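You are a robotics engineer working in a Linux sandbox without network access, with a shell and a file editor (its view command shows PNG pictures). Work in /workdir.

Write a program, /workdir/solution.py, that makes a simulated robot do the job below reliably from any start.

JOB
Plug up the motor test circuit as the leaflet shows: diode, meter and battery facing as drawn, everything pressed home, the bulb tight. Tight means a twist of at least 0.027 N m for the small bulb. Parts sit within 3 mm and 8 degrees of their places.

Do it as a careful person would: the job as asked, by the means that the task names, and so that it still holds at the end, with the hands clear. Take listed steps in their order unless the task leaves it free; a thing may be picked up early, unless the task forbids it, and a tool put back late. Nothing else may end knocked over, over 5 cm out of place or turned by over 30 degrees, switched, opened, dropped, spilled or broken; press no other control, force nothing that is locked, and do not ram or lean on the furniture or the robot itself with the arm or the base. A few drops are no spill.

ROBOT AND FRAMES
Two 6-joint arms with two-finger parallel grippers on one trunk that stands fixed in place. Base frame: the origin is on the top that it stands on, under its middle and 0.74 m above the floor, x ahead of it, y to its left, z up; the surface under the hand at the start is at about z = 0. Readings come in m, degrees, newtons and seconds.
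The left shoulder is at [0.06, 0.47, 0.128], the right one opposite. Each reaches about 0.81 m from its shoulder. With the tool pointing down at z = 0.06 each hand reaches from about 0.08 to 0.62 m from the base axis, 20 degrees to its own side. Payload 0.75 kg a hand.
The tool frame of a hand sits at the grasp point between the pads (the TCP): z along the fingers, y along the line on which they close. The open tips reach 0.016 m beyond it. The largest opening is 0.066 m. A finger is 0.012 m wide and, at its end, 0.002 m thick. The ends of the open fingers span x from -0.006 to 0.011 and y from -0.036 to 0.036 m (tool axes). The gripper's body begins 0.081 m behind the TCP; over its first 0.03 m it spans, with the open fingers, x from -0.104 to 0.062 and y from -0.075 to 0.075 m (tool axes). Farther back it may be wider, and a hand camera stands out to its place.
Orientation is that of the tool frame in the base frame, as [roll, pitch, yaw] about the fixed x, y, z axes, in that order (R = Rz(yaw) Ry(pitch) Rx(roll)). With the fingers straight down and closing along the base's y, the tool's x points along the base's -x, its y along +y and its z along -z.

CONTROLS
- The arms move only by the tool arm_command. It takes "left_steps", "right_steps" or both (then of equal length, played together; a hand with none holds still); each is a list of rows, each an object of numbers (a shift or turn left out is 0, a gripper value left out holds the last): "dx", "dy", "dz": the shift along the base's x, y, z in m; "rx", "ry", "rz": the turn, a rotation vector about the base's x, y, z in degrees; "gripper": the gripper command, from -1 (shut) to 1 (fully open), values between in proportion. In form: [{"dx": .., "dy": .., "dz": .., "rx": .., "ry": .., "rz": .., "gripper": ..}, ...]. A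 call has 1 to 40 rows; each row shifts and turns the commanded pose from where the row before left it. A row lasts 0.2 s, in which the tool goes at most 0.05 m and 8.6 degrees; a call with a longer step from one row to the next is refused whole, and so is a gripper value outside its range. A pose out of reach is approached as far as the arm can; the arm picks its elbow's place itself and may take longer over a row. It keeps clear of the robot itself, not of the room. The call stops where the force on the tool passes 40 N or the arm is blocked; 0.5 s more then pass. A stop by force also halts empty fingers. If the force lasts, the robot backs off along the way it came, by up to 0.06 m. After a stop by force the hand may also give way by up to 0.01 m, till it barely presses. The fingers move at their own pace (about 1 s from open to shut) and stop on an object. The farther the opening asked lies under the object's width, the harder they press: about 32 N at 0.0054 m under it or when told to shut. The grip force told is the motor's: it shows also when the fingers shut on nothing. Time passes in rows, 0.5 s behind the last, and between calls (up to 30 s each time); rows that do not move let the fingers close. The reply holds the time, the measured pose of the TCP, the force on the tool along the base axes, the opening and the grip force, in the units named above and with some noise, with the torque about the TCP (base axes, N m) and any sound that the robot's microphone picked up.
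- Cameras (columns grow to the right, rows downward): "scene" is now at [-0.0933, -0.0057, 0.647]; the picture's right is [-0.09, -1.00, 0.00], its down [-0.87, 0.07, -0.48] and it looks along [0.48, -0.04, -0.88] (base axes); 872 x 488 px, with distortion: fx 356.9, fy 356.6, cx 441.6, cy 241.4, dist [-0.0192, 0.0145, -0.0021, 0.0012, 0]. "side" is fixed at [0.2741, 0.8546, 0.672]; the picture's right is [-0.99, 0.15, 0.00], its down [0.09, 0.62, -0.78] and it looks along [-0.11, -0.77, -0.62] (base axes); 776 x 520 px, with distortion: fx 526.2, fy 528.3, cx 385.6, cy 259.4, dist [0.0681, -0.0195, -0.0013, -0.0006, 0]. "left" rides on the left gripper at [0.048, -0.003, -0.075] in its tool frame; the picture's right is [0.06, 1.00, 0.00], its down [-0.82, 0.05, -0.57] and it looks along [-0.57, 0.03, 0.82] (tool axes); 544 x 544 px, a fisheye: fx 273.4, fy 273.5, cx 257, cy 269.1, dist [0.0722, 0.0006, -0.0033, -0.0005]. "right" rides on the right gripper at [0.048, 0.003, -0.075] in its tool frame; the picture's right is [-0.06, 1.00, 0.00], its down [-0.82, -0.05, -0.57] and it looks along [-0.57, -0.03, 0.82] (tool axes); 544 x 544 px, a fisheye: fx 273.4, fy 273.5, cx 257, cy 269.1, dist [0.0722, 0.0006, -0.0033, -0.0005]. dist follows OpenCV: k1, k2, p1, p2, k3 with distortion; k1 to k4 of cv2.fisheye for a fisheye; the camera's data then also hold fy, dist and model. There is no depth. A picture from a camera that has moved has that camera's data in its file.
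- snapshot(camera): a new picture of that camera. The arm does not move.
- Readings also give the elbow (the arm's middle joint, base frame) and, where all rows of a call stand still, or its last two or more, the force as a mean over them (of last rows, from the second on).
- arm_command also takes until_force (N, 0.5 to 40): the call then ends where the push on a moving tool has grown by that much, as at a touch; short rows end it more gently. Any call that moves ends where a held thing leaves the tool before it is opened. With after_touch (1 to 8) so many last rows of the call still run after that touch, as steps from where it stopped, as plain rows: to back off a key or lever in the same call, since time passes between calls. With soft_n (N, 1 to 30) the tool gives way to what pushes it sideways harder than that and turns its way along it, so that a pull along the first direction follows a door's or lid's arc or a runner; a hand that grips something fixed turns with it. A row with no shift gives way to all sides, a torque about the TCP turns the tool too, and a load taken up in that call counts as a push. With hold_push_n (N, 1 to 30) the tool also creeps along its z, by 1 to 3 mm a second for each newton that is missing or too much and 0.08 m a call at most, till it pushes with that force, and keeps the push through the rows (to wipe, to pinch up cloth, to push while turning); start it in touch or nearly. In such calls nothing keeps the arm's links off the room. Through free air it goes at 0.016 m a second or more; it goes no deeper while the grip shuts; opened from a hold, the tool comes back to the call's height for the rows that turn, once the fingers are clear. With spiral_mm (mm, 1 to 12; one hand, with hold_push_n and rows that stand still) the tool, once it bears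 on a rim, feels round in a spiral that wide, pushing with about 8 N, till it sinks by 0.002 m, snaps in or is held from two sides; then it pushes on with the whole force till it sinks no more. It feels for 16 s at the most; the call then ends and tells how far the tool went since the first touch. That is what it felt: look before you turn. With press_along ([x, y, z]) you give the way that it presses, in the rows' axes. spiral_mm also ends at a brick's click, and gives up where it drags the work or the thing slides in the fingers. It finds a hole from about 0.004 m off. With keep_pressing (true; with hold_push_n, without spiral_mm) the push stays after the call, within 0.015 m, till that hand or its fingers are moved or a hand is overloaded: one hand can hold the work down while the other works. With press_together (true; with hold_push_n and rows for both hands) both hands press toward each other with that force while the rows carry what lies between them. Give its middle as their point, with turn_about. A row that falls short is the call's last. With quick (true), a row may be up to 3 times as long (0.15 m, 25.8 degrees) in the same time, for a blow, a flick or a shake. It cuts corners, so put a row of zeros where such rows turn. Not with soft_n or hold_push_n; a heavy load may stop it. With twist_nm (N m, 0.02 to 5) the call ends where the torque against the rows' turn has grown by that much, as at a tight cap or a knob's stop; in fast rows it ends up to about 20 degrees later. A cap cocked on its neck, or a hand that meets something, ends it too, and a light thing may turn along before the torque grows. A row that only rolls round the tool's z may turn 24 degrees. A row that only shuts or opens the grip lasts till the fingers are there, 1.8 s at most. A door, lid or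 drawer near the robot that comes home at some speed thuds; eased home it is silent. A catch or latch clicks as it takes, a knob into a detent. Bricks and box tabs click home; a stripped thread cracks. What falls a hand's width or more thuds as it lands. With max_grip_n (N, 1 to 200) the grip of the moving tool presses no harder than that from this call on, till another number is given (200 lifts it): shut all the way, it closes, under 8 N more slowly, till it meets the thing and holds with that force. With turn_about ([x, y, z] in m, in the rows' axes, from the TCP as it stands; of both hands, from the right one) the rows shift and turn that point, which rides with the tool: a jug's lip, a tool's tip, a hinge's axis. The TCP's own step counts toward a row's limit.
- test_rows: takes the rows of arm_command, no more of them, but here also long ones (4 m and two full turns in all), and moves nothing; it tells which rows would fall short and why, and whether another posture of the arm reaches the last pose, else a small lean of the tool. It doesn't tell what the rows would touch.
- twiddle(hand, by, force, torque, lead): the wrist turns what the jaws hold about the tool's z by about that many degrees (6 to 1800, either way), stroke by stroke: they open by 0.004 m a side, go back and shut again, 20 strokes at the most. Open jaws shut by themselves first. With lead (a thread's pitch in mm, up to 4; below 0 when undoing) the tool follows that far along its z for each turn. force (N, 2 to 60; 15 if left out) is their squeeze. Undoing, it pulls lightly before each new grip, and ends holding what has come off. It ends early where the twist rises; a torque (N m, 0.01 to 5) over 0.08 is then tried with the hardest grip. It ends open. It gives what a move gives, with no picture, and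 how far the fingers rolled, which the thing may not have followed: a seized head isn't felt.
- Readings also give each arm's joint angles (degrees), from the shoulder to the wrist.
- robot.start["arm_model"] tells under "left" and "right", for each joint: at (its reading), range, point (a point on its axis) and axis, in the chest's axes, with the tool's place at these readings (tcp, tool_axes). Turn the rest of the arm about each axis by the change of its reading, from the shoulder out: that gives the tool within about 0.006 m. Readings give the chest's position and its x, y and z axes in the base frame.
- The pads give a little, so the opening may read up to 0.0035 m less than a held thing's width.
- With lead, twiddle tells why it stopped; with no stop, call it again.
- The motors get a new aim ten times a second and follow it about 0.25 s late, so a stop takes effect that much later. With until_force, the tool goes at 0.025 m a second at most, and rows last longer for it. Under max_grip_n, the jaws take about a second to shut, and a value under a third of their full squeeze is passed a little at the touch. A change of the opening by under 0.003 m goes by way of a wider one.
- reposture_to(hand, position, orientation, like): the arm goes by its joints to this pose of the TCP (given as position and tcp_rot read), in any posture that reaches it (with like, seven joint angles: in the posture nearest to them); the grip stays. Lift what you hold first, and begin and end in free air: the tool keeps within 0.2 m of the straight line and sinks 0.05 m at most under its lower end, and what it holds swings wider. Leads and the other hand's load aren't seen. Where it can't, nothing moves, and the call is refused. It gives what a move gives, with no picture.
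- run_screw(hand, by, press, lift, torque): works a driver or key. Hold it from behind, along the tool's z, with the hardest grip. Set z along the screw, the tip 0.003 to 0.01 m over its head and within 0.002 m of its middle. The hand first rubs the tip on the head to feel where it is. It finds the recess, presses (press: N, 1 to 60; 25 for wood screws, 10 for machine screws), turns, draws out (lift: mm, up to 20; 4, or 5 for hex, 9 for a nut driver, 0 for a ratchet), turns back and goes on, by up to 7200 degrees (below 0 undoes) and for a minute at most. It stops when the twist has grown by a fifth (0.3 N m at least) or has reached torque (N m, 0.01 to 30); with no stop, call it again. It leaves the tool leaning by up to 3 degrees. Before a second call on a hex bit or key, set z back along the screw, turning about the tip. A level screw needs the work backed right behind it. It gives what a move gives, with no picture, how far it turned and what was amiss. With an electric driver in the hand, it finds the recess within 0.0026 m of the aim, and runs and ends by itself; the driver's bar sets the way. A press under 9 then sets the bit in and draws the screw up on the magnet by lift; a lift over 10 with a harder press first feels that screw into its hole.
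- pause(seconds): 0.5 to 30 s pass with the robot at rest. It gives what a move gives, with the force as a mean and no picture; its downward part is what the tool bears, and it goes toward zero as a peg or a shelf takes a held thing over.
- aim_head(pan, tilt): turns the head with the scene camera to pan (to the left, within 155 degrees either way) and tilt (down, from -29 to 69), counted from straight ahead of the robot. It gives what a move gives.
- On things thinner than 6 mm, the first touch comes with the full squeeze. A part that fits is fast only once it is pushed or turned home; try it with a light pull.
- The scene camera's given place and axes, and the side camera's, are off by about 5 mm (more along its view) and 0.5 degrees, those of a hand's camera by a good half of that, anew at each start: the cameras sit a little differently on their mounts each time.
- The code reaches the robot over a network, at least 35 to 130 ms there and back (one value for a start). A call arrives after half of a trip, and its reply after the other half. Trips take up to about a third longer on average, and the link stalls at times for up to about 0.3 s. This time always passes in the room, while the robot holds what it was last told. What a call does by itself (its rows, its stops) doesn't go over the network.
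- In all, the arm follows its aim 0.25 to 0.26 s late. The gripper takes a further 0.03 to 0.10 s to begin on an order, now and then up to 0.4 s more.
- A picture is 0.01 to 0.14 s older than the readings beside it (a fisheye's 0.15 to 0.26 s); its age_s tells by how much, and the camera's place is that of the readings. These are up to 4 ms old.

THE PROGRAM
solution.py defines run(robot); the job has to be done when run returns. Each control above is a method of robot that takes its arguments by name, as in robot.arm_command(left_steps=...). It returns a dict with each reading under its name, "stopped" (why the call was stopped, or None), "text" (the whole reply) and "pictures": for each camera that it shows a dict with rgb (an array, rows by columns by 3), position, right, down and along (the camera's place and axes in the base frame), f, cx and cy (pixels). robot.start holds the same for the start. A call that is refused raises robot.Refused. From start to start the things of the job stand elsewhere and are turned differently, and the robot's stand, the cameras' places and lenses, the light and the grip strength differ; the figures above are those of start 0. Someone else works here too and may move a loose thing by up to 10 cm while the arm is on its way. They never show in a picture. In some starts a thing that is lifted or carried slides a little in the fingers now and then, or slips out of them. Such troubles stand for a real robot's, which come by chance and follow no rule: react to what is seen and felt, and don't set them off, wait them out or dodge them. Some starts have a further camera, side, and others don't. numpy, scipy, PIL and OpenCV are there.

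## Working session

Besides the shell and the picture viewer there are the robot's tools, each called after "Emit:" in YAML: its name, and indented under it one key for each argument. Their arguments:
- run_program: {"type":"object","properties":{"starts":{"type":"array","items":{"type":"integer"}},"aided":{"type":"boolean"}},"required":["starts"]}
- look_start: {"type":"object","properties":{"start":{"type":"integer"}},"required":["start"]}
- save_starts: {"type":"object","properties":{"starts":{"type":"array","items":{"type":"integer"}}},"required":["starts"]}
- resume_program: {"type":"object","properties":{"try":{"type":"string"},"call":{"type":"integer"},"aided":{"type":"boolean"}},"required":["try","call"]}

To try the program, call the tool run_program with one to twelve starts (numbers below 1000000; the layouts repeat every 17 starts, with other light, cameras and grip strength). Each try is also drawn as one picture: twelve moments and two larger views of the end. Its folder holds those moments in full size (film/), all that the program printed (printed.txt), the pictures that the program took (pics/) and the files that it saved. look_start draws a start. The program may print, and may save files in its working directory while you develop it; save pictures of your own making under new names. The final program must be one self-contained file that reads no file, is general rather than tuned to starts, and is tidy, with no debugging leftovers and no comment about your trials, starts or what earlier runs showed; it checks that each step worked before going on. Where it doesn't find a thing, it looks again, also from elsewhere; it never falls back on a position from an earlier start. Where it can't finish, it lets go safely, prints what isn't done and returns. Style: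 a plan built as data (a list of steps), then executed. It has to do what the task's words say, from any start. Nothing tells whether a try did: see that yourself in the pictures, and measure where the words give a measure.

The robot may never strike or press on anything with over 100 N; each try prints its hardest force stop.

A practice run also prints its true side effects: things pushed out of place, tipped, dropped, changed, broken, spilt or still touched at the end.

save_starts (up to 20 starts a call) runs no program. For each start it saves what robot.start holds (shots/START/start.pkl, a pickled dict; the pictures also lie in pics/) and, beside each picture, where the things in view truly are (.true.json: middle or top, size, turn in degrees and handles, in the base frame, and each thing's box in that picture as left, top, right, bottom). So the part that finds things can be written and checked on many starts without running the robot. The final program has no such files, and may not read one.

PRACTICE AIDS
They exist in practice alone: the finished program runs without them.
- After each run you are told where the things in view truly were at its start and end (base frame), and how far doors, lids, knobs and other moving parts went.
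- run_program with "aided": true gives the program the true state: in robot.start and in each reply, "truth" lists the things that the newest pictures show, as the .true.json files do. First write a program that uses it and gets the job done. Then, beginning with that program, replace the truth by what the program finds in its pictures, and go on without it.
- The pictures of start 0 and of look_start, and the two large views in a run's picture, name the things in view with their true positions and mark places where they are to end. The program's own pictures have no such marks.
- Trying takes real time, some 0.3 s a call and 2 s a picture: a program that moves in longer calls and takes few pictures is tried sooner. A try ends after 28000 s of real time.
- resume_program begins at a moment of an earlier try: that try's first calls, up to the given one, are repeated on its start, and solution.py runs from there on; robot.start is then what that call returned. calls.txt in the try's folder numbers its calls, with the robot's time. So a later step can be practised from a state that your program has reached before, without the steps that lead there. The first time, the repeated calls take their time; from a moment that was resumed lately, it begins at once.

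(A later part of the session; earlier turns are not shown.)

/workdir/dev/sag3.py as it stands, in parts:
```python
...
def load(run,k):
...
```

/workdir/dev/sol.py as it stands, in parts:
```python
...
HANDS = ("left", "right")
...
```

Emit:
run_program:
  starts: [5,6,7,8,9,10,11,12,13,14,15,16]
  aided: true

```text
start 5: the program ran to its end; ended at 1393 s after 783 calls; force stops 0; side effects: none; picture: runs/022_start5/film.png
truly, at the start (base frame, m): link plug middle [0.276, 0.36, 0.019], turned 38.0 degrees; current meter middle [0.272, 0.419, 0.019], turned 65.0 degrees; bulb holder middle [0.416, 0.422, 0.01], turned -173.0 degrees; link plug middle [0.198, 0.031, 0.019], turned 160.0 degrees; fuse plug middle [0.126, 0.274, 0.01], turned -71.0 degrees; battery plug middle [0.227, 0.187, 0.027], turned 107.0 degrees; diode plug middle [0.465, -0.386, 0.018], turned -78.0 degrees; link plug middle [0.195, -0.184, 0.019], turned -105.0 degrees; resistor plug middle [0.371, -0.475, 0.01], turned 17.0 degrees; motor plug middle [0.298, -0.453, 0.016], turned -168.0 degrees; link plug middle [0.383, -0.423, 0.007], turned -100.0 degrees; speed control middle [0.34, -0.425, 0.02], turned -93.0 degrees; small bulb middle [0.209, 0.09, 0.026], turned 158.0 degrees; control knob middle [0.52, 0.246, 0.008], turned -34.0 degrees; test propeller middle [0.224, -0.27, 0.027], turned -90.0 degrees; motor test board middle [0.34, 0.0, 0.024], turned -90.0 degrees
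truly, at the end (base frame, m): link plug middle [0.284, -0.035, 0.04], turned 90.0 degrees; current meter middle [0.396, 0.108, 0.041], turned -90.0 degrees; bulb holder middle [0.34, 0.036, 0.042], turned 90.0 degrees; link plug middle [0.34, 0.108, 0.04], turned -90.0 degrees; fuse plug middle [0.284, 0.036, 0.04], turned 90.0 degrees; battery plug middle [0.284, 0.109, 0.044], turned -90.0 degrees; diode plug middle [0.396, -0.036, 0.04], turned -90.0 degrees; link plug middle [0.396, -0.108, 0.04], turned 90.0 degrees; resistor plug middle [0.34, -0.036, 0.04], turned -90.0 degrees; motor plug middle [0.396, 0.037, 0.063], turned 90.0 degrees; link plug middle [0.34, -0.108, 0.04], turned -90.0 degrees; speed control middle [0.284, -0.108, 0.046], turned 90.0 degrees; small bulb middle [0.34, 0.036, 0.067], turned -137.0 degrees; control knob middle [0.284, -0.109, 0.065], turned -56.0 degrees; test propeller middle [0.4, 0.036, 0.1], turned 172.0 degrees; blue club t-shirt middle [0.62, -0.412, 0.037], its own corners (two of the hem, then the upper outer ends) [[0.632, -0.48, 0.002], [0.602, -0.435, 0.002], [0.61, -0.302, 0.001], [0.683, -0.426, 0.005]], the middle of its top edge [0.627, -0.375, 0.056], 17% lying open
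resistor: the right arm was stopped: stopped in row 22 (right hand): the arm was blocked (forearm on something outside); the commanded pose is now the measured one
motor: the right arm was stopped: stopped in row 7 (right hand): the held thing left the tool; the commanded pose is now the measured one
propeller: the fingers missed it
propeller: the fingers missed it
propeller: the fingers missed it
propeller: the fingers missed it
propeller: it is not in the hand as it was
propeller: the fingers missed it
propeller: the fingers missed it
propeller: there was no way to its place from where it lay
cpu 133 wall 2456

start 6: the program ran to its end; ended at 2018 s after 1184 calls; force stops 0; side effects: none; picture: runs/022_start6/film.png
truly, at the start (base frame, m): link plug middle [0.143, 0.241, 0.018], turned 66.0 degrees; current meter middle [0.209, 0.402, 0.019], turned 19.0 degrees; bulb holder middle [0.448, 0.356, 0.022], turned -151.0 degrees; link plug middle [0.46, 0.133, 0.019], turned -62.0 degrees; fuse plug middle [0.424, 0.419, 0.01], turned -156.0 degrees; battery plug middle [0.362, 0.277, 0.029], turned -167.0 degrees; diode plug middle [0.436, -0.337, 0.032], turned -144.0 degrees; link plug middle [0.198, -0.354, 0.019], turned -28.0 degrees; resistor plug middle [0.274, -0.182, 0.022], turned 27.0 degrees; motor plug middle [0.399, -0.313, 0.028], turned -6.0 degrees; link plug middle [0.267, -0.362, 0.019], turned -175.0 degrees; speed control middle [0.089, -0.139, 0.018], turned -40.0 degrees; small bulb middle [0.209, -0.051, 0.026], turned 41.0 degrees; control knob middle [0.126, 0.189, 0.008], turned 54.0 degrees; test propeller middle [0.224, -0.27, 0.027], turned -90.0 degrees; motor test board middle [0.34, 0.0, 0.024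], turned -90.0 degrees
truly, at the end (base frame, m): link plug middle [0.34, 0.107, 0.04], turned 90.0 degrees; current meter middle [0.396, 0.107, 0.041], turned -90.0 degrees; bulb holder middle [0.341, 0.035, 0.042], turned 90.0 degrees; link plug middle [0.397, -0.108, 0.04], turned -90.0 degrees; fuse plug middle [0.424, 0.419, 0.01], turned -156.0 degrees; battery plug middle [0.362, 0.277, 0.029], turned -167.0 degrees; diode plug middle [0.397, -0.037, 0.041], turned -90.0 degrees; link plug middle [0.285, -0.037, 0.04], turned 90.0 degrees; resistor plug middle [0.341, -0.037, 0.04], turned 90.0 degrees; motor plug middle [0.399, -0.314, 0.028], turned -6.0 degrees; link plug middle [0.341, -0.109, 0.04], turned -90.0 degrees; speed control middle [0.089, -0.139, 0.018], turned -40.0 degrees; small bulb middle [0.209, -0.051, 0.026], turned 41.0 degrees; control knob middle [0.126, 0.189, 0.008], turned 54.0 degrees; test propeller middle [0.224, -0.27, 0.027], turned -90.0 degrees; motor test board middle [0.341, -0.001, 0.024], turned -90.0 degrees
bulb holder: it does not sit in its place
bulb holder: it is not to be found
bulb holder: it is not to be found
bulb holder: it is not to be found
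                 ~~~~~~~~~~^^^^^^^^^^^^
  File "/workdir/dev/sol.py", line 1876, in fetch
    raise Setback("it is not to be found")
          ~~~~~~~^^^^^^^^^^^^^^^^^^^^^^^^^
  File "/workdir/dev/trace.py", line 131, in init
    if S['setbacks']>S.get('most',12) or S['t']>S.get('until',1900):S['most']=S['until']=1e9;raise RuntimeError('dev abort')
                                                                                             ^^^^^^^^^^^^^^^^^^^^^^^^^^^^^^^
RuntimeError: dev abort

cpu 304 wall 3199

start 7: the program ran to its end; ended at 1125 s after 606 calls; force stops 0; side effects: none; picture: runs/022_start7/film.png
truly, at the start (base frame, m): link plug middle [0.422, 0.275, 0.019], turned 115.0 degrees; current meter middle [0.164, 0.369, 0.019], turned -142.0 degrees; bulb holder middle [0.476, 0.294, 0.022], turned -16.0 degrees; link plug middle [0.19, 0.03, 0.019], turned 128.0 degrees; fuse plug middle [0.326, 0.283, 0.022], turned 54.0 degrees; battery plug middle [0.254, 0.235, 0.029], turned 79.0 degrees; diode plug middle [0.202, -0.15, 0.022], turned -9.0 degrees; link plug middle [0.368, -0.324, 0.032], turned 30.0 degrees; resistor plug middle [0.084, -0.218, 0.01], turned 107.0 degrees; motor plug middle [0.534, -0.267, 0.016], turned -54.0 degrees; link plug middle [0.139, -0.326, 0.018], turned -31.0 degrees; speed control middle [0.353, -0.374, 0.023], turned 10.0 degrees; small bulb middle [0.252, 0.401, 0.007], turned 4.0 degrees; control knob middle [0.126, 0.273, 0.008], turned -88.0 degrees; test propeller middle [0.224, -0.27, 0.027], turned -90.0 degrees; motor test board middle [0.34, 0.0, 0.024], turned -90.0 degrees
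truly, at the end (base frame, m): link plug middle [0.341, 0.108, 0.04], turned -90.0 degrees; current meter middle [0.397, 0.108, 0.041], turned -90.0 degrees; bulb holder middle [0.341, 0.037, 0.042], turned -90.0 degrees; link plug middle [0.397, -0.107, 0.04], turned -90.0 degrees; fuse plug middle [0.327, 0.283, 0.022], turned 54.0 degrees; battery plug middle [0.255, 0.235, 0.029], turned 79.0 degrees; diode plug middle [0.397, -0.036, 0.04], turned -90.0 degrees; link plug middle [0.285, -0.035, 0.04], turned -90.0 degrees; resistor plug middle [0.341, -0.035, 0.04], turned -90.0 degrees; motor plug middle [0.534, -0.267, 0.016], turned -54.0 degrees; link plug middle [0.341, -0.107, 0.04], turned 90.0 degrees; speed control middle [0.353, -0.374, 0.023], turned 10.0 degrees; small bulb middle [0.128, -0.025, 0.008], turned 90.0 degrees; control knob middle [0.126, 0.273, 0.008], turned -88.0 degrees; test propeller middle [0.224, -0.27, 0.027], turned -90.0 degrees; blue club t-shirt middle [0.62, -0.412, 0.037], its own corners (two of the hem, then the upper outer ends) [[0.632, -0.479, 0.002], [0.602, -0.435, 0.002], [0.611, -0.302, 0.001], [0.684, -0.426, 0.005]], the middle of its top edge [0.627, -0.375, 0.056], 17% lying open
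diode: it is not where it was
bulb: it is not in the hand as it was
bulb: there was no way to its place from where it lay
bulb: it is not in the hand as it was
bulb: there was no way to its place from where it lay
bulb: it is not in the hand as it was
bulb: it is not in the hand as it was
bulb: there was no way to its place from where it lay
bulb: there was no way to its place from where it lay
bulb: it is not in the hand as it was
Giving up: the bulb could not be dealt with. Not done: bulb, bulb, bulb holder, speed control, fuse, knob, motor, propeller, battery.
cpu 122 wall 1855

start 8: the program ran to its end; ended at 1305 s after 730 calls; force stops 0; side effects: none; picture: runs/022_start8/film.png
truly, at the start (base frame, m): link plug middle [0.117, 0.182, 0.013], turned 179.0 degrees; current meter middle [0.224, 0.337, 0.019], turned 21.0 degrees; bulb holder middle [0.326, 0.338, 0.012], turned -179.0 degrees; link plug middle [0.15, 0.237, 0.019], turned 12.0 degrees; fuse plug middle [0.277, 0.282, 0.022], turned -17.0 degrees; battery plug middle [0.347, 0.184, 0.029], turned 97.0 degrees; diode plug middle [0.329, -0.48, 0.01], turned -145.0 degrees; link plug middle [0.26, -0.23, 0.019], turned -24.0 degrees; resistor plug middle [0.163, -0.204, 0.022], turned 16.0 degrees; motor plug middle [0.106, -0.215, 0.016], turned -23.0 degrees; link plug middle [0.352, -0.232, 0.019], turned -54.0 degrees; speed control middle [0.348, -0.284, 0.027], turned 137.0 degrees; small bulb middle [0.152, -0.041, 0.026], turned -157.0 degrees; control knob middle [0.281, 0.358, 0.008], turned -60.0 degrees; test propeller middle [0.174, -0.32, 0.027], turned -90.0 degrees; motor test board middle [0.29, -0.05, 0.024], turned -90.0 degrees
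truly, at the end (base frame, m): link plug middle [0.235, -0.087, 0.04], turned 90.0 degrees; current meter middle [0.347, 0.057, 0.041], turned -90.0 degrees; bulb holder middle [0.291, -0.015, 0.042], turned -90.0 degrees; link plug middle [0.291, 0.057, 0.04], turned -90.0 degrees; fuse plug middle [0.235, -0.015, 0.04], turned -90.0 degrees; battery plug middle [0.235, 0.057, 0.044], turned -90.0 degrees; diode plug middle [0.347, -0.087, 0.04], turned -90.0 degrees; link plug middle [0.291, -0.159, 0.04], turned -90.0 degrees; resistor plug middle [0.291, -0.087, 0.04], turned 90.0 degrees; motor plug middle [0.347, -0.014, 0.063], turned 90.0 degrees; link plug middle [0.347, -0.159, 0.04], turned 90.0 degrees; speed control middle [0.235, -0.159, 0.045], turned 90.0 degrees; small bulb middle [0.291, -0.015, 0.066], turned 41.0 degrees; control knob middle [0.235, -0.159, 0.065], turned 45.0 degrees; test propeller middle [0.349, -0.019, 0.1], turned 142.0 degrees; blue club t-shirt middle [0.57, -0.462, 0.037], its own corners (two of the hem, then the upper outer ends) [[0.582, -0.53, 0.002], [0.552, -0.485, 0.002], [0.56, -0.352, 0.001], [0.633, -0.476, 0.005]], the middle of its top edge [0.577, -0.425, 0.056], 17% lying open
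meter: it did not go in
cpu 126 wall 2362

start 9: the program ran to its end; ended at 1642 s after 943 calls; force stops 0; side effects: none; picture: runs/022_start9/film.png
truly, at the start (base frame, m): link plug middle [0.14, 0.162, 0.007], turned -67.0 degrees; current meter middle [0.387, 0.385, 0.019], turned 134.0 degrees; bulb holder middle [0.385, 0.185, 0.022], turned 106.0 degrees; link plug middle [0.472, 0.24, 0.019], turned -52.0 degrees; fuse plug middle [0.246, 0.392, 0.01], turned -8.0 degrees; battery plug middle [0.227, 0.327, 0.027], turned -91.0 degrees; diode plug middle [0.483, -0.207, 0.022], turned 129.0 degrees; link plug middle [0.401, -0.348, 0.019], turned -110.0 degrees; resistor plug middle [0.472, 0.03, 0.022], turned -128.0 degrees; motor plug middle [0.247, -0.342, 0.029], turned 96.0 degrees; link plug middle [0.494, -0.313, 0.013], turned -20.0 degrees; speed control middle [0.321, -0.415, 0.023], turned 30.0 degrees; small bulb middle [0.166, 0.347, 0.014], turned -102.0 degrees; control knob middle [0.184, 0.4, 0.008], turned 119.0 degrees; test propeller middle [0.224, -0.27, 0.027], turned -90.0 degrees; motor test board middle [0.34, 0.0, 0.024], turned -90.0 degrees
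truly, at the end (base frame, m): link plug middle [0.285, -0.036, 0.04], turned 90.0 degrees; current meter middle [0.397, 0.108, 0.041], turned -90.0 degrees; bulb holder middle [0.341, 0.035, 0.042], turned -90.0 degrees; link plug middle [0.341, 0.107, 0.04], turned -90.0 degrees; fuse plug middle [0.285, 0.036, 0.04], turned -90.0 degrees; battery plug middle [0.285, 0.108, 0.044], turned -90.0 degrees; diode plug middle [0.397, -0.036, 0.04], turned -90.0 degrees; link plug middle [0.341, -0.108, 0.04], turned -90.0 degrees; resistor plug middle [0.341, -0.036, 0.04], turned 90.0 degrees; motor plug middle [0.397, 0.036, 0.062], turned 90.0 degrees; link plug middle [0.397, -0.108, 0.04], turned 90.0 degrees; speed control middle [0.285, -0.108, 0.045], turned -90.0 degrees; small bulb middle [0.341, 0.035, 0.066], turned -67.0 degrees; control knob middle [0.285, -0.108, 0.065], turned -75.0 degrees; test propeller middle [0.393, 0.039, 0.099], turned -14.0 degrees; green club t-shirt middle [0.619, 0.41, 0.035], its own corners (two of the hem, then the upper outer ends) [[0.538, 0.415, 0.002], [0.614, 0.433, 0.001], [0.635, 0.312, 0.001], [0.558, 0.483, 0.003]], the middle of its top edge [0.71, 0.358, 0.002], 17% lying open
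link: it did not go in
link: the left camera does not see it
link: the left camera does not see it
link: the left camera does not see it
bulb holder: it did not go in
bulb holder: it did not go in
motor: it did not go in
battery: the right arm was stopped: stopped in row 14 (right hand): the arm was blocked (upper arm on something outside); the commanded pose is now the measured one
cpu 171 wall 3302

start 10: the program ran to its end; ended at 1262 s after 721 calls; force stops 0; side effects: none; picture: runs/022_start10/film.png
truly, at the start (base frame, m): link plug middle [0.414, 0.346, 0.007], turned 84.0 degrees; current meter middle [0.276, 0.362, 0.017], turned 180.0 degrees; bulb holder middle [0.134, 0.267, 0.022], turned 112.0 degrees; link plug middle [0.203, 0.305, 0.019], turned 67.0 degrees; fuse plug middle [0.159, -0.081, 0.022], turned 76.0 degrees; battery plug middle [0.346, 0.161, 0.028], turned -105.0 degrees; diode plug middle [0.449, -0.16, 0.016], turned -1.0 degrees; link plug middle [0.104, -0.245, 0.018], turned -80.0 degrees; resistor plug middle [0.278, -0.345, 0.022], turned 74.0 degrees; motor plug middle [0.283, -0.491, 0.017], turned -96.0 degrees; link plug middle [0.146, -0.248, 0.019], turned -113.0 degrees; speed control middle [0.418, -0.33, 0.035], turned -139.0 degrees; small bulb middle [0.302, 0.439, 0.007], turned -4.0 degrees; control knob middle [0.23, 0.223, 0.02], turned -169.0 degrees; test propeller middle [0.174, -0.32, 0.027], turned -90.0 degrees; motor test board middle [0.29, -0.05, 0.024], turned -90.0 degrees
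truly, at the end (base frame, m): link plug middle [0.235, -0.085, 0.04], turned 90.0 degrees; current meter middle [0.346, 0.059, 0.041], turned -90.0 degrees; bulb holder middle [0.291, -0.013, 0.042], turned 90.0 degrees; link plug middle [0.29, 0.059, 0.04], turned -90.0 degrees; fuse plug middle [0.159, -0.08, 0.022], turned 76.0 degrees; battery plug middle [0.346, 0.161, 0.028], turned -105.0 degrees; diode plug middle [0.347, -0.085, 0.04], turned -90.0 degrees; link plug middle [0.347, -0.157, 0.04], turned -90.0 degrees; resistor plug middle [0.291, -0.085, 0.04], turned -90.0 degrees; motor plug middle [0.283, -0.491, 0.017], turned -96.0 degrees; link plug middle [0.291, -0.157, 0.04], turned 90.0 degrees; speed control middle [0.418, -0.33, 0.035], turned -139.0 degrees; small bulb middle [0.079, -0.103, 0.008], turned 90.0 degrees; control knob middle [0.23, 0.223, 0.02], turned -169.0 degrees; test propeller middle [0.174, -0.32, 0.027], turned -90.0 degrees; blue club t-shirt middle [0.57, -0.462, 0.037], its own corners (two of the hem, then the upper outer ends) [[0.583, -0.529, 0.002], [0.552, -0.485, 0.002], [0.561, -0.352, 0.001], [0.634, -0.476, 0.005]], the middle of its top edge [0.577, -0.425, 0.056], 17% lying open
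link: it is not where it was
bulb: it is not in the hand as it was
bulb: there was no way to its place from where it lay
bulb: there was no way to its place from where it lay
bulb: there was no way to its place from where it lay
bulb: it is not in the hand as it was
bulb: there was no way to its place from where it lay
bulb: it is not in the hand as it was
bulb: it is not in the hand as it was
bulb: it is not in the hand as it was
Giving up: the bulb could not be dealt with. Not done: bulb, bulb, bulb holder, speed control, fuse, knob, motor, propeller, battery.
cpu 143 wall 2110

start 11: the program ran to its end; ended at 1036 s after 629 calls; force stops 3, the hardest at 40 N; side effects: none; picture: runs/022_start11/film.png
truly, at the start (base frame, m): link plug middle [0.127, 0.161, 0.007], turned -38.0 degrees; current meter middle [0.375, 0.408, 0.019], turned -78.0 degrees; bulb holder middle [0.407, 0.195, 0.022], turned -143.0 degrees; link plug middle [0.475, 0.367, 0.019], turned -101.0 degrees; fuse plug middle [0.155, 0.3, 0.01], turned 151.0 degrees; battery plug middle [0.167, 0.133, 0.021], turned 7.0 degrees; diode plug middle [0.274, -0.421, 0.01], turned -137.0 degrees; link plug middle [0.321, -0.291, 0.019], turned -166.0 degrees; resistor plug middle [0.217, -0.407, 0.018], turned 165.0 degrees; motor plug middle [0.454, -0.327, 0.038], turned -108.0 degrees; link plug middle [0.409, -0.181, 0.019], turned 68.0 degrees; speed control middle [0.131, -0.224, 0.023], turned -172.0 degrees; small bulb middle [0.211, 0.07, 0.026], turned -121.0 degrees; control knob middle [0.223, 0.415, 0.008], turned 134.0 degrees; test propeller middle [0.224, -0.27, 0.027], turned -90.0 degrees; motor test board middle [0.34, 0.0, 0.024], turned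 -90.0 degrees
truly, at the end (base frame, m): link plug middle [0.285, -0.035, 0.04], turned 90.0 degrees; current meter middle [0.397, 0.109, 0.041], turned -90.0 degrees; bulb holder middle [0.408, 0.196, 0.022], turned -142.0 degrees; link plug middle [0.341, 0.108, 0.04], turned -90.0 degrees; fuse plug middle [0.155, 0.3, 0.01], turned 151.0 degrees; battery plug middle [0.167, 0.133, 0.021], turned 7.0 degrees; diode plug middle [0.397, -0.036, 0.041], turned -90.0 degrees; link plug middle [0.341, -0.107, 0.04], turned 90.0 degrees; resistor plug middle [0.341, -0.036, 0.04], turned -90.0 degrees; motor plug middle [0.454, -0.327, 0.037], turned -108.0 degrees; link plug middle [0.396, -0.108, 0.041], turned -90.0 degrees; speed control middle [0.131, -0.224, 0.023], turned -172.0 degrees; small bulb middle [0.211, 0.07, 0.026], turned -121.0 degrees; control knob middle [0.223, 0.415, 0.008], turned 134.0 degrees; test propeller middle [0.224, -0.27, 0.027], turned -90.0 degrees; green club t-shirt middle [0.619, 0.41, 0.035], its own corners (two of the hem, then the upper outer ends) [[0.538, 0.415, 0.002], [0.614, 0.433, 0.001], [0.635, 0.312, 0.001], [0.558, 0.483, 0.003]], the middle of its top edge [0.71, 0.358, 0.002], 17% lying open
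link: it is not where it was
meter: the right hand is held up
bulb holder: there was no way to its place from where it lay
bulb holder: the left arm was stopped: stopped in row 3 (left hand): the force on the tool passed its limit at 40 N (the readings are from after the stop); the commanded pose is now the measured one
bulb holder: there was no way to its place from where it lay
bulb holder: there was no way to its place from where it lay
bulb holder: the left arm was stopped: stopped in row 3 (left hand): the force on the tool passed its limit at 40 N (the readings are from after the stop); the commanded pose is now the measured one
bulb holder: there was no way to its place from where it lay
bulb holder: there was no way to its place from where it lay
bulb holder: there was no way to its place from where it lay
bulb holder: there was no way to its place from where it lay
Giving up: the bulb holder could not be dealt with. Not done: bulb holder, bulb, bulb, bulb holder, speed control, fuse, knob, motor, propeller, battery.
cpu 144 wall 1840

start 12: the program ran to its end; ended at 1346 s after 803 calls; force stops 0; side effects: none; picture: runs/022_start12/film.png
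truly, at the start (base frame, m): link plug middle [0.187, -0.008, 0.019], turned 30.0 degrees; current meter middle [0.352, 0.397, 0.019], turned 146.0 degrees; bulb holder middle [0.473, 0.352, 0.022], turned -155.0 degrees; link plug middle [0.409, 0.199, 0.019], turned -110.0 degrees; fuse plug middle [0.155, 0.214, 0.01], turned 87.0 degrees; battery plug middle [0.292, 0.421, 0.015], turned 132.0 degrees; diode plug middle [0.432, -0.394, 0.01], turned 18.0 degrees; link plug middle [0.146, -0.162, 0.018], turned 66.0 degrees; resistor plug middle [0.309, -0.437, 0.01], turned -46.0 degrees; motor plug middle [0.442, -0.281, 0.028], turned 70.0 degrees; link plug middle [0.152, -0.315, 0.007], turned -124.0 degrees; speed control middle [0.468, -0.025, 0.035], turned -121.0 degrees; small bulb middle [0.297, 0.282, 0.026], turned -164.0 degrees; control knob middle [0.424, 0.394, 0.008], turned 60.0 degrees; test propeller middle [0.224, -0.27, 0.027], turned -90.0 degrees; motor test board middle [0.34, 0.0, 0.024], turned -90.0 degrees
truly, at the end (base frame, m): link plug middle [0.397, -0.108, 0.04], turned -90.0 degrees; current meter middle [0.396, 0.107, 0.041], turned -90.0 degrees; bulb holder middle [0.341, 0.035, 0.042], turned 90.0 degrees; link plug middle [0.34, 0.107, 0.04], turned 90.0 degrees; fuse plug middle [0.285, 0.035, 0.04], turned -90.0 degrees; battery plug middle [0.284, 0.107, 0.044], turned -90.0 degrees; diode plug middle [0.397, -0.037, 0.04], turned -90.0 degrees; link plug middle [0.341, -0.109, 0.04], turned 90.0 degrees; resistor plug middle [0.341, -0.037, 0.04], turned -90.0 degrees; motor plug middle [0.397, 0.036, 0.062], turned 90.0 degrees; link plug middle [0.285, -0.037, 0.04], turned -90.0 degrees; speed control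 middle [0.285, -0.11, 0.046], turned 90.0 degrees; small bulb middle [0.341, 0.035, 0.067], turned 2.0 degrees; control knob middle [0.285, -0.11, 0.066], turned 53.0 degrees; test propeller middle [0.396, 0.031, 0.1], turned 112.0 degrees; green club t-shirt middle [0.619, 0.41, 0.035], its own corners (two of the hem, then the upper outer ends) [[0.538, 0.415, 0.002], [0.614, 0.433, 0.001], [0.635, 0.312, 0.001], [0.558, 0.483, 0.003]], the middle of its top edge [0.711, 0.358, 0.002], 17% lying open
motor: the left hand is held up
propeller: it does not sit in its place
cpu 130 wall 2458

start 13: the program ran to its end; ended at 1203 s after 668 calls; force stops 0; side effects: none; picture: runs/022_start13/film.png
truly, at the start (base frame, m): link plug middle [0.213, 0.105, 0.019], turned 179.0 degrees; current meter middle [0.514, 0.259, 0.019], turned -159.0 degrees; bulb holder middle [0.123, 0.205, 0.01], turned 107.0 degrees; link plug middle [0.167, 0.383, 0.013], turned -3.0 degrees; fuse plug middle [0.452, 0.361, 0.03], turned 153.0 degrees; battery plug middle [0.221, 0.274, 0.027], turned 2.0 degrees; diode plug middle [0.221, 0.052, 0.03], turned -94.0 degrees; link plug middle [0.301, -0.402, 0.018], turned 175.0 degrees; resistor plug middle [0.189, -0.412, 0.01], turned -42.0 degrees; motor plug middle [0.55, -0.306, 0.016], turned 112.0 degrees; link plug middle [0.24, -0.329, 0.019], turned -52.0 degrees; speed control middle [0.203, -0.118, 0.035], turned 92.0 degrees; small bulb middle [0.336, 0.25, 0.026], turned 111.0 degrees; control knob middle [0.292, 0.382, 0.011], turned 179.0 degrees; test propeller middle [0.224, -0.27, 0.027], turned -90.0 degrees; motor test board middle [0.34, 0.0, 0.024], turned -90.0 degrees
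truly, at the end (base frame, m): link plug middle [0.341, 0.107, 0.04], turned 90.0 degrees; current meter middle [0.397, 0.107, 0.041], turned -90.0 degrees; bulb holder middle [0.341, 0.035, 0.042], turned -90.0 degrees; link plug middle [0.285, -0.037, 0.04], turned -90.0 degrees; fuse plug middle [0.285, 0.035, 0.04], turned 90.0 degrees; battery plug middle [0.221, 0.274, 0.027], turned 2.0 degrees; diode plug middle [0.397, -0.037, 0.04], turned -90.0 degrees; link plug middle [0.341, -0.109, 0.04], turned -90.0 degrees; resistor plug middle [0.341, -0.037, 0.04], turned -90.0 degrees; motor plug middle [0.397, 0.035, 0.062], turned -90.0 degrees; link plug middle [0.397, -0.109, 0.04], turned -90.0 degrees; speed control middle [0.285, -0.109, 0.046], turned -90.0 degrees; small bulb middle [0.341, 0.035, 0.066], turned -164.0 degrees; control knob middle [0.285, -0.11, 0.065], turned 80.0 degrees; test propeller middle [0.227, -0.276, 0.027], turned -172.0 degrees; blue club t-shirt middle [0.62, -0.412, 0.037], its own corners (two of the hem, then the upper outer ends) [[0.632, -0.48, 0.002], [0.602, -0.435, 0.002], [0.609, -0.301, 0.001], [0.683, -0.426, 0.005]], the middle of its top edge [0.627, -0.375, 0.056], 17% lying open
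link: there was no way to its place from where it lay
propeller: the fingers missed it
propeller: the fingers missed it
propeller: the fingers missed it
propeller: the fingers missed it
propeller: the fingers missed it
propeller: the fingers missed it
propeller: the fingers missed it
propeller: the fingers missed it
propeller: the fingers missed it
Giving up: the propeller could not be dealt with. Not done: propeller, battery.
cpu 114 wall 2254

start 14: the program ran to its end; ended at 1650 s after 951 calls; force stops 0; side effects: none; picture: runs/022_start14/film.png
truly, at the start (base frame, m): link plug middle [0.402, 0.301, 0.019], turned -20.0 degrees; current meter middle [0.448, 0.363, 0.031], turned -173.0 degrees; bulb holder middle [0.463, 0.285, 0.022], turned 6.0 degrees; link plug middle [0.262, 0.18, 0.019], turned 95.0 degrees; fuse plug middle [0.255, 0.259, 0.022], turned -89.0 degrees; battery plug middle [0.496, 0.226, 0.015], turned 98.0 degrees; diode plug middle [0.177, -0.39, 0.018], turned 55.0 degrees; link plug middle [0.504, 0.0, 0.018], turned -92.0 degrees; resistor plug middle [0.401, -0.276, 0.022], turned -41.0 degrees; motor plug middle [0.114, -0.107, 0.017], turned -31.0 degrees; link plug middle [0.265, -0.39, 0.018], turned 146.0 degrees; speed control middle [0.321, -0.338, 0.029], turned -91.0 degrees; small bulb middle [0.313, 0.411, 0.014], turned -177.0 degrees; control knob middle [0.147, 0.308, 0.008], turned 137.0 degrees; test propeller middle [0.224, -0.27, 0.027], turned -90.0 degrees; blue club t-shirt middle [0.62, -0.412, 0.037], its own corners (two of the hem, then the upper outer ends) [[0.632, -0.48, 0.002], [0.602, -0.435, 0.002], [0.61, -0.302, 0.001], [0.683, -0.426, 0.005]], the middle of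 its top edge [0.627, -0.375, 0.056], 17% lying open
truly, at the end (base frame, m): link plug middle [0.285, -0.036, 0.04], turned 90.0 degrees; current meter middle [0.397, 0.107, 0.041], turned -90.0 degrees; bulb holder middle [0.341, 0.035, 0.042], turned -90.0 degrees; link plug middle [0.341, 0.107, 0.04], turned 90.0 degrees; fuse plug middle [0.285, 0.036, 0.04], turned 90.0 degrees; battery plug middle [0.285, 0.107, 0.044], turned -90.0 degrees; diode plug middle [0.397, -0.037, 0.04], turned -90.0 degrees; link plug middle [0.397, -0.109, 0.04], turned 90.0 degrees; resistor plug middle [0.341, -0.037, 0.04], turned 90.0 degrees; motor plug middle [0.397, 0.034, 0.063], turned -90.0 degrees; link plug middle [0.341, -0.108, 0.04], turned -90.0 degrees; speed control middle [0.285, -0.109, 0.045], turned 90.0 degrees; small bulb middle [0.341, 0.035, 0.066], turned -14.0 degrees; control knob middle [0.285, -0.109, 0.065], turned -54.0 degrees; test propeller middle [0.392, 0.033, 0.1], turned 7.0 degrees; blue club t-shirt middle [0.62, -0.412, 0.037], its own corners (two of the hem, then the upper outer ends) [[0.632, -0.48, 0.002], [0.602, -0.435, 0.002], [0.61, -0.302, 0.001], [0.683, -0.426, 0.005]], the middle of its top edge [0.627, -0.375, 0.056], 17% lying open
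link: it is not where it was
link: it did not go in
link: no way to its place from this grasp
diode: it did not go in
bulb holder: it did not go in
battery: the right arm was stopped: stopped in row 15 (right hand): the arm was blocked (upper arm on something outside); the commanded pose is now the measured one
cpu 169 wall 2975

start 15: the program ran to its end; ended at 69 s after 44 calls; force stops 0; side effects: none; picture: runs/022_start15/film.png
truly, at the start (base frame, m): link plug middle [0.354, 0.197, 0.019], turned 25.0 degrees; current meter middle [0.319, 0.413, 0.019], turned 59.0 degrees; bulb holder middle [0.118, 0.298, 0.022], turned 60.0 degrees; link plug middle [0.374, 0.337, 0.019], turned 115.0 degrees; fuse plug middle [0.016, 0.207, 0.01], turned -9.0 degrees; battery plug middle [0.029, 0.096, 0.022], turned -90.0 degrees; diode plug middle [0.003, -0.267, 0.01], turned -120.0 degrees; link plug middle [0.369, 0.05, 0.019], turned 88.0 degrees; resistor plug middle [0.223, -0.32, 0.022], turned -107.0 degrees; motor plug middle [0.283, -0.459, 0.016], turned 169.0 degrees; link plug middle [0.236, -0.403, 0.018], turned 103.0 degrees; speed control middle [0.267, -0.323, 0.037], turned 45.0 degrees; small bulb middle [0.368, 0.395, 0.014], turned 161.0 degrees; control knob middle [0.315, 0.267, 0.02], turned -148.0 degrees; test propeller middle [0.124, -0.27, 0.027], turned -90.0 degrees; circuit leaflet middle [0.51, -0.003, 0.133], turned -90.0 degrees
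truly, at the end (base frame, m): link plug middle [0.354, 0.197, 0.019], turned 25.0 degrees; current meter middle [0.319, 0.413, 0.019], turned 59.0 degrees; bulb holder middle [0.118, 0.298, 0.022], turned 60.0 degrees; link plug middle [0.374, 0.337, 0.019], turned 115.0 degrees; fuse plug middle [0.016, 0.207, 0.01], turned -9.0 degrees; battery plug middle [0.029, 0.096, 0.022], turned -90.0 degrees; diode plug middle [0.003, -0.267, 0.01], turned -120.0 degrees; link plug middle [0.369, 0.05, 0.019], turned 88.0 degrees; resistor plug middle [0.223, -0.32, 0.022], turned -107.0 degrees; motor plug middle [0.283, -0.459, 0.016], turned 169.0 degrees; link plug middle [0.236, -0.403, 0.018], turned 103.0 degrees; speed control middle [0.267, -0.323, 0.037], turned 45.0 degrees; small bulb middle [0.368, 0.395, 0.014], turned 161.0 degrees; control knob middle [0.315, 0.267, 0.02], turned -148.0 degrees; test propeller middle [0.124, -0.27, 0.027], turned -90.0 degrees; green club t-shirt middle [0.519, 0.41, 0.035], its own corners (two of the hem, then the upper outer ends) [[0.438, 0.415, 0.002], [0.514, 0.433, 0.001], [0.535, 0.312, 0.001], [0.458, 0.483, 0.003]], the middle of its top edge [0.61, 0.358, 0.002], 17% lying open
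Giving up: the right arm was stopped: stopped in row 7 (right hand): the arm was blocked (upper arm on something outside); the commanded pose is now the measured one. Not done: link, link, link, link, diode, resistor, meter, bulb holder, bulb, bulb, bulb holder, speed control, fuse, knob, motor, propeller, battery.
cpu 4 wall 125

start 16: the program ran to its end; ended at 1512 s after 859 calls; force stops 0; side effects: none; picture: runs/022_start16/film.png
truly, at the start (base frame, m): link plug middle [0.155, 0.352, 0.007], turned -98.0 degrees; current meter middle [0.494, 0.262, 0.019], turned 102.0 degrees; bulb holder middle [0.394, 0.19, 0.022], turned 90.0 degrees; link plug middle [0.244, 0.365, 0.019], turned 119.0 degrees; fuse plug middle [0.323, 0.285, 0.022], turned 69.0 degrees; battery plug middle [0.164, 0.305, 0.021], turned -168.0 degrees; diode plug middle [0.222, -0.427, 0.01], turned -171.0 degrees; link plug middle [0.16, -0.202, 0.018], turned -90.0 degrees; resistor plug middle [0.293, -0.177, 0.022], turned 10.0 degrees; motor plug middle [0.1, -0.283, 0.016], turned 47.0 degrees; link plug middle [0.364, -0.369, 0.019], turned -132.0 degrees; speed control middle [0.449, -0.386, 0.023], turned 66.0 degrees; small bulb middle [0.195, -0.109, 0.026], turned -165.0 degrees; control knob middle [0.347, 0.398, 0.008], turned -143.0 degrees; test propeller middle [0.224, -0.27, 0.027], turned -90.0 degrees; motor test board middle [0.34, 0.0, 0.024], turned -90.0 degrees
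truly, at the end (base frame, m): link plug middle [0.285, -0.037, 0.04], turned 90.0 degrees; current meter middle [0.397, 0.107, 0.041], turned -90.0 degrees; bulb holder middle [0.341, 0.035, 0.042], turned -90.0 degrees; link plug middle [0.341, 0.107, 0.04], turned 90.0 degrees; fuse plug middle [0.285, 0.036, 0.04], turned -90.0 degrees; battery plug middle [0.285, 0.107, 0.044], turned -90.0 degrees; diode plug middle [0.397, -0.037, 0.04], turned -90.0 degrees; link plug middle [0.397, -0.108, 0.04], turned -90.0 degrees; resistor plug middle [0.341, -0.037, 0.04], turned 90.0 degrees; motor plug middle [0.397, 0.035, 0.062], turned 90.0 degrees; link plug middle [0.341, -0.109, 0.04], turned 90.0 degrees; speed control middle [0.285, -0.109, 0.045], turned 90.0 degrees; small bulb middle [0.341, 0.035, 0.066], turned -110.0 degrees; control knob middle [0.285, -0.109, 0.065], turned -68.0 degrees; test propeller middle [0.393, 0.032, 0.099], turned 52.0 degrees; green club t-shirt middle [0.619, 0.41, 0.035], its own corners (two of the hem, then the upper outer ends) [[0.538, 0.415, 0.002], [0.614, 0.433, 0.001], [0.635, 0.312, 0.001], [0.558, 0.483, 0.003]], the middle of its top edge [0.71, 0.358, 0.002], 17% lying open
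link: there was no way to its place from where it lay
link: it is not where it was
link: it is not where it was
propeller: it is not in the hand as it was
propeller: the fingers missed it
propeller: the fingers missed it
propeller: the fingers missed it
propeller: the fingers missed it
cpu 146 wall 2663
```

```bash
cd /workdir; for s in 15 5 9 14; do echo "--- $s"; grep -B5 -A3 "SETBACK.*blocked" runs/022_start$s/trace.txt | cut -c1-220; done; cat > dev/x.py <<'E'
import pickle,glob,numpy as np,sys
from sol import *
np.set_printoptions(suppress=True,linewidth=200,precision=3)
for s in (15,5,9,14):
    f=open(f'/workdir/runs/022_start{s}/calls.pkl','rb');last=None
    while True:
        try:c,k,r=pickle.load(f)
        except EOFError:break
        if 'blocked' in (r['stopped'] or ''):
            for x in(last,r):print(s,x['time'],*[(h,x[h+'_position'],x[h+'_joint angles'],x[h+'_elbow']) for h in HANDS],sep='\n   ')
        last=r
E
cd dev; python3 x.py
```

```text
--- 15
 40  65.0   follow right 1 q [ 41.  -2. 104.  -1.  78.  41.] err [-0.2  0.7  0.1] [ 0.2  0.1 -0.2]
 41  65.0   registered 9 [-1.2  1.5 -0.2]
 42  66.9   follow right 1 q [ 15. -15. 118.  -1.  78.  16.] err [ 0.9 -0.3  0.1] [-0.2 -0.2  0.2]
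 43  66.9   registered 5 [-0.5  1.   0.4]
 44  69.1    ! arm_command ['the right upper arm leant on something, up to 50 N', 'hardest press of base, trunk or arm so far: 46 N', 'stopped in row 7 (right hand): the arm was blocked (upper arm on something outside); 
 44  69.1 SETBACK the right arm was stopped: stopped in row 7 (right hand): the arm was blocked (upper arm on something outside); the commanded pose is now the measured one
--- 5
294 489.9  refit #63 diode moved [ 0.   0.1 -0.1] [ 3.1 -0.1  1. ] score 294 share 0.76
294 489.9  TRUTH board [0.34, -0.001, 0.024] -90.0 link(-56,-35 z22 t0 y90) link(0,108 z22 t0 y-90) diode(56,-36 z22 t2 y-90) link(56,-108 z22 t0 y90) link(0,-108 z22 t0 y-90)
294 489.9 ===== set_in resistor 1 2 cpu 61 wall 992
294 489.9  route resistor 146 780 cost 2.7 r/w36/l44/c0.3+1.2/g6.5 r/w36/l45/c0.3+1.2/g6.5
295 496.4    ! arm_command ['the right forearm leant on something, up to 37 N', 'hardest press of base, trunk or arm so far: 34 N', 'stopped in row 22 (right hand): the arm was blocked (forearm on something outside); the
295 496.4 SETBACK the right arm was stopped: stopped in row 22 (right hand): the arm was blocked (forearm on something outside); the commanded pose is now the measured one
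295 496.4  route resistor 146 780 cost 2.7 r/w36/l0/c0.2+0.0/g6.5 l/w20/l45/c0.1+0.0/g5.0 l/w20/l15/c0.1+0.1/g6.5
296 504.3    ! arm_command ['hardest press of base, trunk or arm so far: 34 N']
296 504.3   follow right 2 q [ -3.  -1. 121.   1.  58.  71.] err [ 2.9 -1.   7.5] [0.2 1.1 0.4]
--- 9
898 1568.0   registered 7 [-0.6 -0.4 -0.6]
898 1568.0  inhand #191 battery True  moved(tool) [-0.2  0.5 -1.3] [ 1.3 -0.1  1.2] score 390 share 0.95 alt [-0.3  0.5 -1.3] [ 1.4 -0.2  1.2] +0 sure 73
899 1571.7   follow left 2 q [48. 18. 88. 55. 63. 42.] err [-0.2  0.9 -0.1] [ 0.4  0.4 -0.2]
900 1571.7  inhand #192 battery True  moved(tool) [-0.6  0.4 -0.4] [ 1.3 -1.3  1.5] score 383 share 0.92 alt [-0.8  0.4 -0.6] [ 1.7 -2.8  1.6] -4 sure 167
901 1576.5    ! arm_command ['the right upper arm leant on something, up to 87 N', 'hardest press of base, trunk or arm so far: 87 N', 'stopped in row 14 (right hand): the arm was blocked (upper arm on something outside)
901 1576.5 SETBACK the right arm was stopped: stopped in row 14 (right hand): the arm was blocked (upper arm on something outside); the commanded pose is now the measured one
902 1576.5  inhand #193 battery True  moved(tool) [-0.6  0.4 -0.4] [ 1.5 -1.4  1.7] score 379 share 0.93 alt [-0.8  0.4 -0.5] [ 1.8 -2.7  1.7] -6 sure 261
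902 1576.5  route battery 1 346 cost 3.4 l/w56/l52/c0.0+0.0/g5.0 r/w26/l53/c0.4+0.0/g5.0 r/w26/l30/c0.4+0.5/g6.5
903 1579.5    ! arm_command ['the right upper arm leant on something, up to 20 N', 'hardest press of base, trunk or arm so far: 87 N']
--- 14
912 1580.9   registered 7 [-0.8  0.4 -0.8]
912 1580.9  inhand #190 battery True  moved(tool) [ 1.1  0.4 -0.4] [-0.6  0.5  0.3] score 352 share 0.82 alt [ 1.4  0.5 -0.6] [-0.8  1.6  0.1] +3 sure 83
913 1588.0   follow left 2 q [49. 16. 91. 56. 59. 38.] err [-1.3  0.6 -1.4] [ 0.1 -0.2 -0.1]
914 1588.0  inhand #191 battery True  moved(tool) [0.6 0.5 0.2] [ 0.9 -0.8  1.6] score 364 share 0.85 alt [-0.3  0.3 -0.9] [ 2.3 -7.3  2. ] +56 sure 171
915 1592.8    ! arm_command ['the right upper arm leant on something, up to 61 N', 'hardest press of base, trunk or arm so far: 60 N', 'stopped in row 15 (right hand): the arm was blocked (upper arm on something outside)
915 1592.8 SETBACK the right arm was stopped: stopped in row 15 (right hand): the arm was blocked (upper arm on something outside); the commanded pose is now the measured one
916 1592.8  inhand #192 battery True  moved(tool) [0.6 0.4 0. ] [ 1.2 -0.8  1.7] score 370 share 0.86 alt [-0.3  0.3 -0.9] [ 2.3 -7.2  2. ] +50 sure 254
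916 1592.8  route battery 1 352 cost 3.4 l/w56/l52/c0.0+0.0/g5.0 r/w26/l53/c0.4+0.0/g5.0 r/w26/l30/c0.4+0.5/g6.5
917 1595.6    ! arm_command ['the right upper arm leant on something, up to 16 N', 'hardest press of base, trunk or arm so far: 60 N']
15
   66.9
   ('left', [0.2622, 0.4992, 0.2818], [-8.0, -27.0, 0.0, 105.7, -0.2, 103.2, -5.4], [-0.0229, 0.4579, 0.422])
   ('right', [0.3217, -0.4025, 0.1689], [15.4, -15.3, 0.0, 117.7, -1.4, 78.0, 15.8], [0.0391, -0.4761, 0.433])
15
   69.1
   ('left', [0.2621, 0.4992, 0.282], [-8.0, -27.1, 0.0, 105.7, -0.2, 103.3, -5.4], [-0.0229, 0.4579, 0.422])
   ('right', [0.1711, -0.3612, 0.171], [45.5, -38.8, 0.0, 134.2, -0.8, 85.0, 46.6], [-0.0391, -0.571, 0.3991])
5
   489.9
   ('left', [0.2675, 0.4934, 0.2798], [-9.8, -26.7, 0.0, 105.9, 3.6, 102.1, -5.3], [-0.0201, 0.4559, 0.4231])
   ('right', [0.394, -0.0363, 0.1154], [52.1, 37.8, 0.0, 54.9, 0.8, 82.5, 52.9], [0.2019, -0.2879, 0.329])
5
   496.4
   ('left', [0.2675, 0.4933, 0.2798], [-9.8, -26.7, 0.0, 105.9, 3.6, 102.1, -5.3], [-0.0201, 0.4559, 0.4231])
   ('right', [0.3893, -0.4959, 0.1321], [-22.8, 13.8, 0.0, 101.1, 31.4, 95.1, -139.7], [0.179, -0.5201, 0.405])
9
   1571.7
   ('left', [0.2843, 0.0022, 0.192], [48.0, 17.7, 0.0, 88.2, 55.5, 62.5, 41.9], [0.1589, 0.36, 0.396])
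   ('right', [0.2592, -0.4911, 0.2802], [-9.2, -27.3, 0.0, 106.3, 3.3, 103.8, -6.4], [-0.024, -0.456, 0.4219])
9
   1576.5
   ('left', [0.2845, 0.0012, 0.1923], [48.1, 17.8, 0.0, 88.0, 55.6, 62.4, 41.8], [0.159, 0.36, 0.3948])
   ('right', [0.2787, -0.3119, 0.4101], [48.7, -35.3, 0.0, 96.1, -17.8, 78.5, -23.8], [-0.0221, -0.564, 0.4071])
14
   1588.0
   ('left', [0.2838, 0.0027, 0.1865], [48.5, 16.5, 0.0, 91.0, 56.1, 58.9, 37.9], [0.1541, 0.3631, 0.3988])
   ('right', [0.2686, -0.5045, 0.2836], [-7.6, -26.6, 0.0, 105.0, -2.0, 102.2, -3.8], [-0.0201, -0.4589, 0.4231])
14
   1592.8
   ('left', [0.2833, 0.003, 0.1873], [48.5, 16.4, 0.0, 91.0, 56.1, 58.9, 38.0], [0.154, 0.3641, 0.3989])
   ('right', [0.2765, -0.2956, 0.4383], [55.1, -35.3, 0.0, 94.1, -23.8, 75.2, -24.2], [-0.0111, -0.5728, 0.4071])
```

View /workdir/runs/022_start15/film.png

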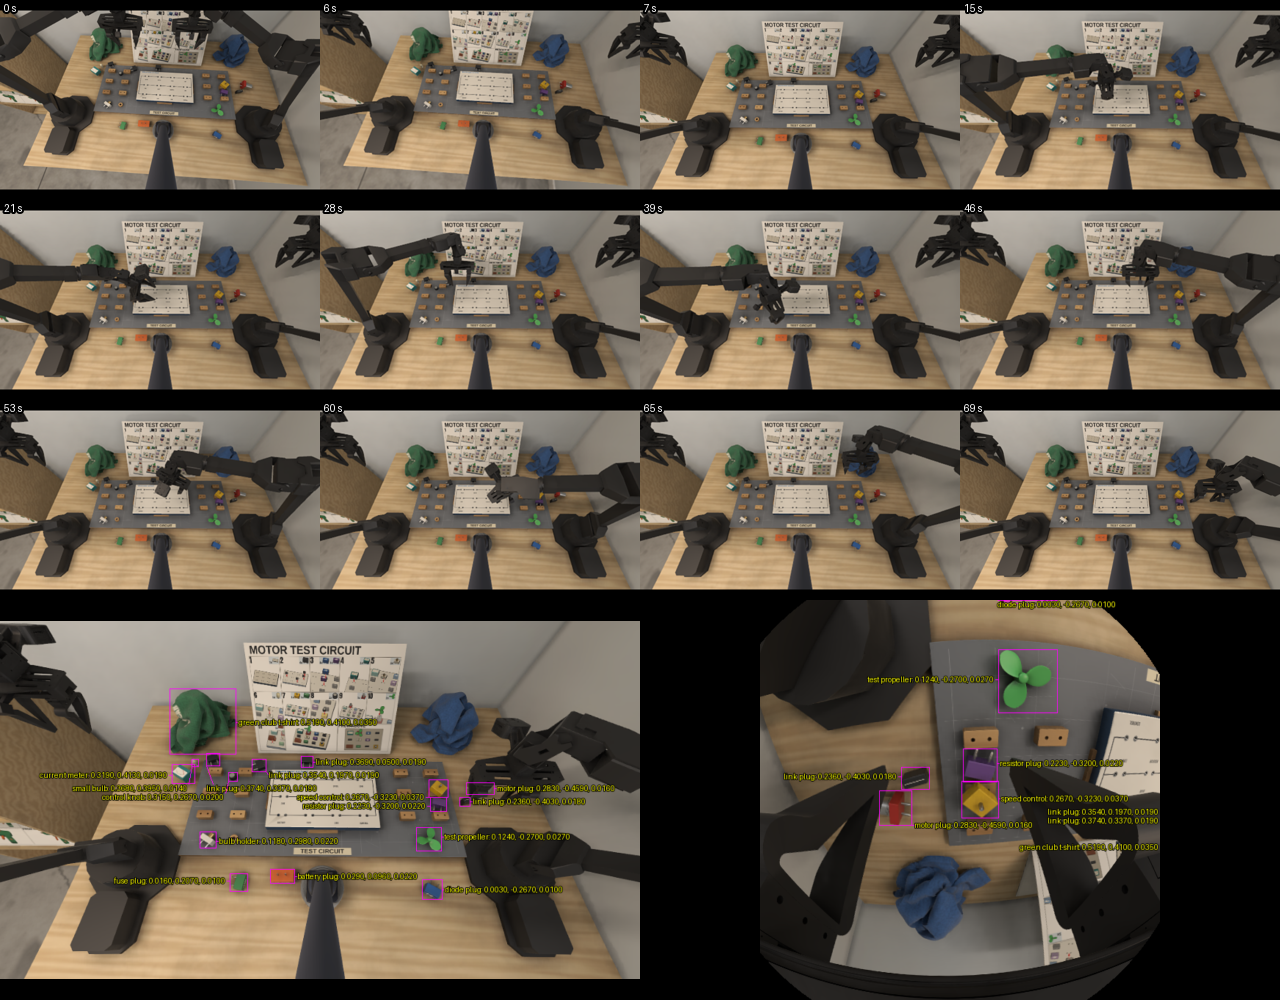

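```bash
cd /workdir; ls shots | tr '\n' ' '; ls shots/0/pics; python3 - <<'E'
import cv2,numpy as np
ims=[]
for k in (0,1,2,3,5,8,9,15,4):
    im=cv2.imread(f'shots/{k}/pics/000_scene.png');im=cv2.resize(im,None,fx=.6,fy=.6,interpolation=cv2.INTER_AREA);cv2.putText(im,str(k),(5,20),0,.7,(0,0,255),2);ims.append(im)
cv2.imwrite('v/a.png',np.vstack([np.hstack(ims[i:i+3]) for i in(0,3,6)]))
E
```

```text
0 1 10 11 12 13 14 15 16 2 3 4 5 6 7 8 9 000_left.json
000_left.png
000_left.true.json
000_right.json
000_right.png
000_right.true.json
000_scene.json
000_scene.png
000_scene.true.json
000_side.json
000_side.png
000_side.true.json
```

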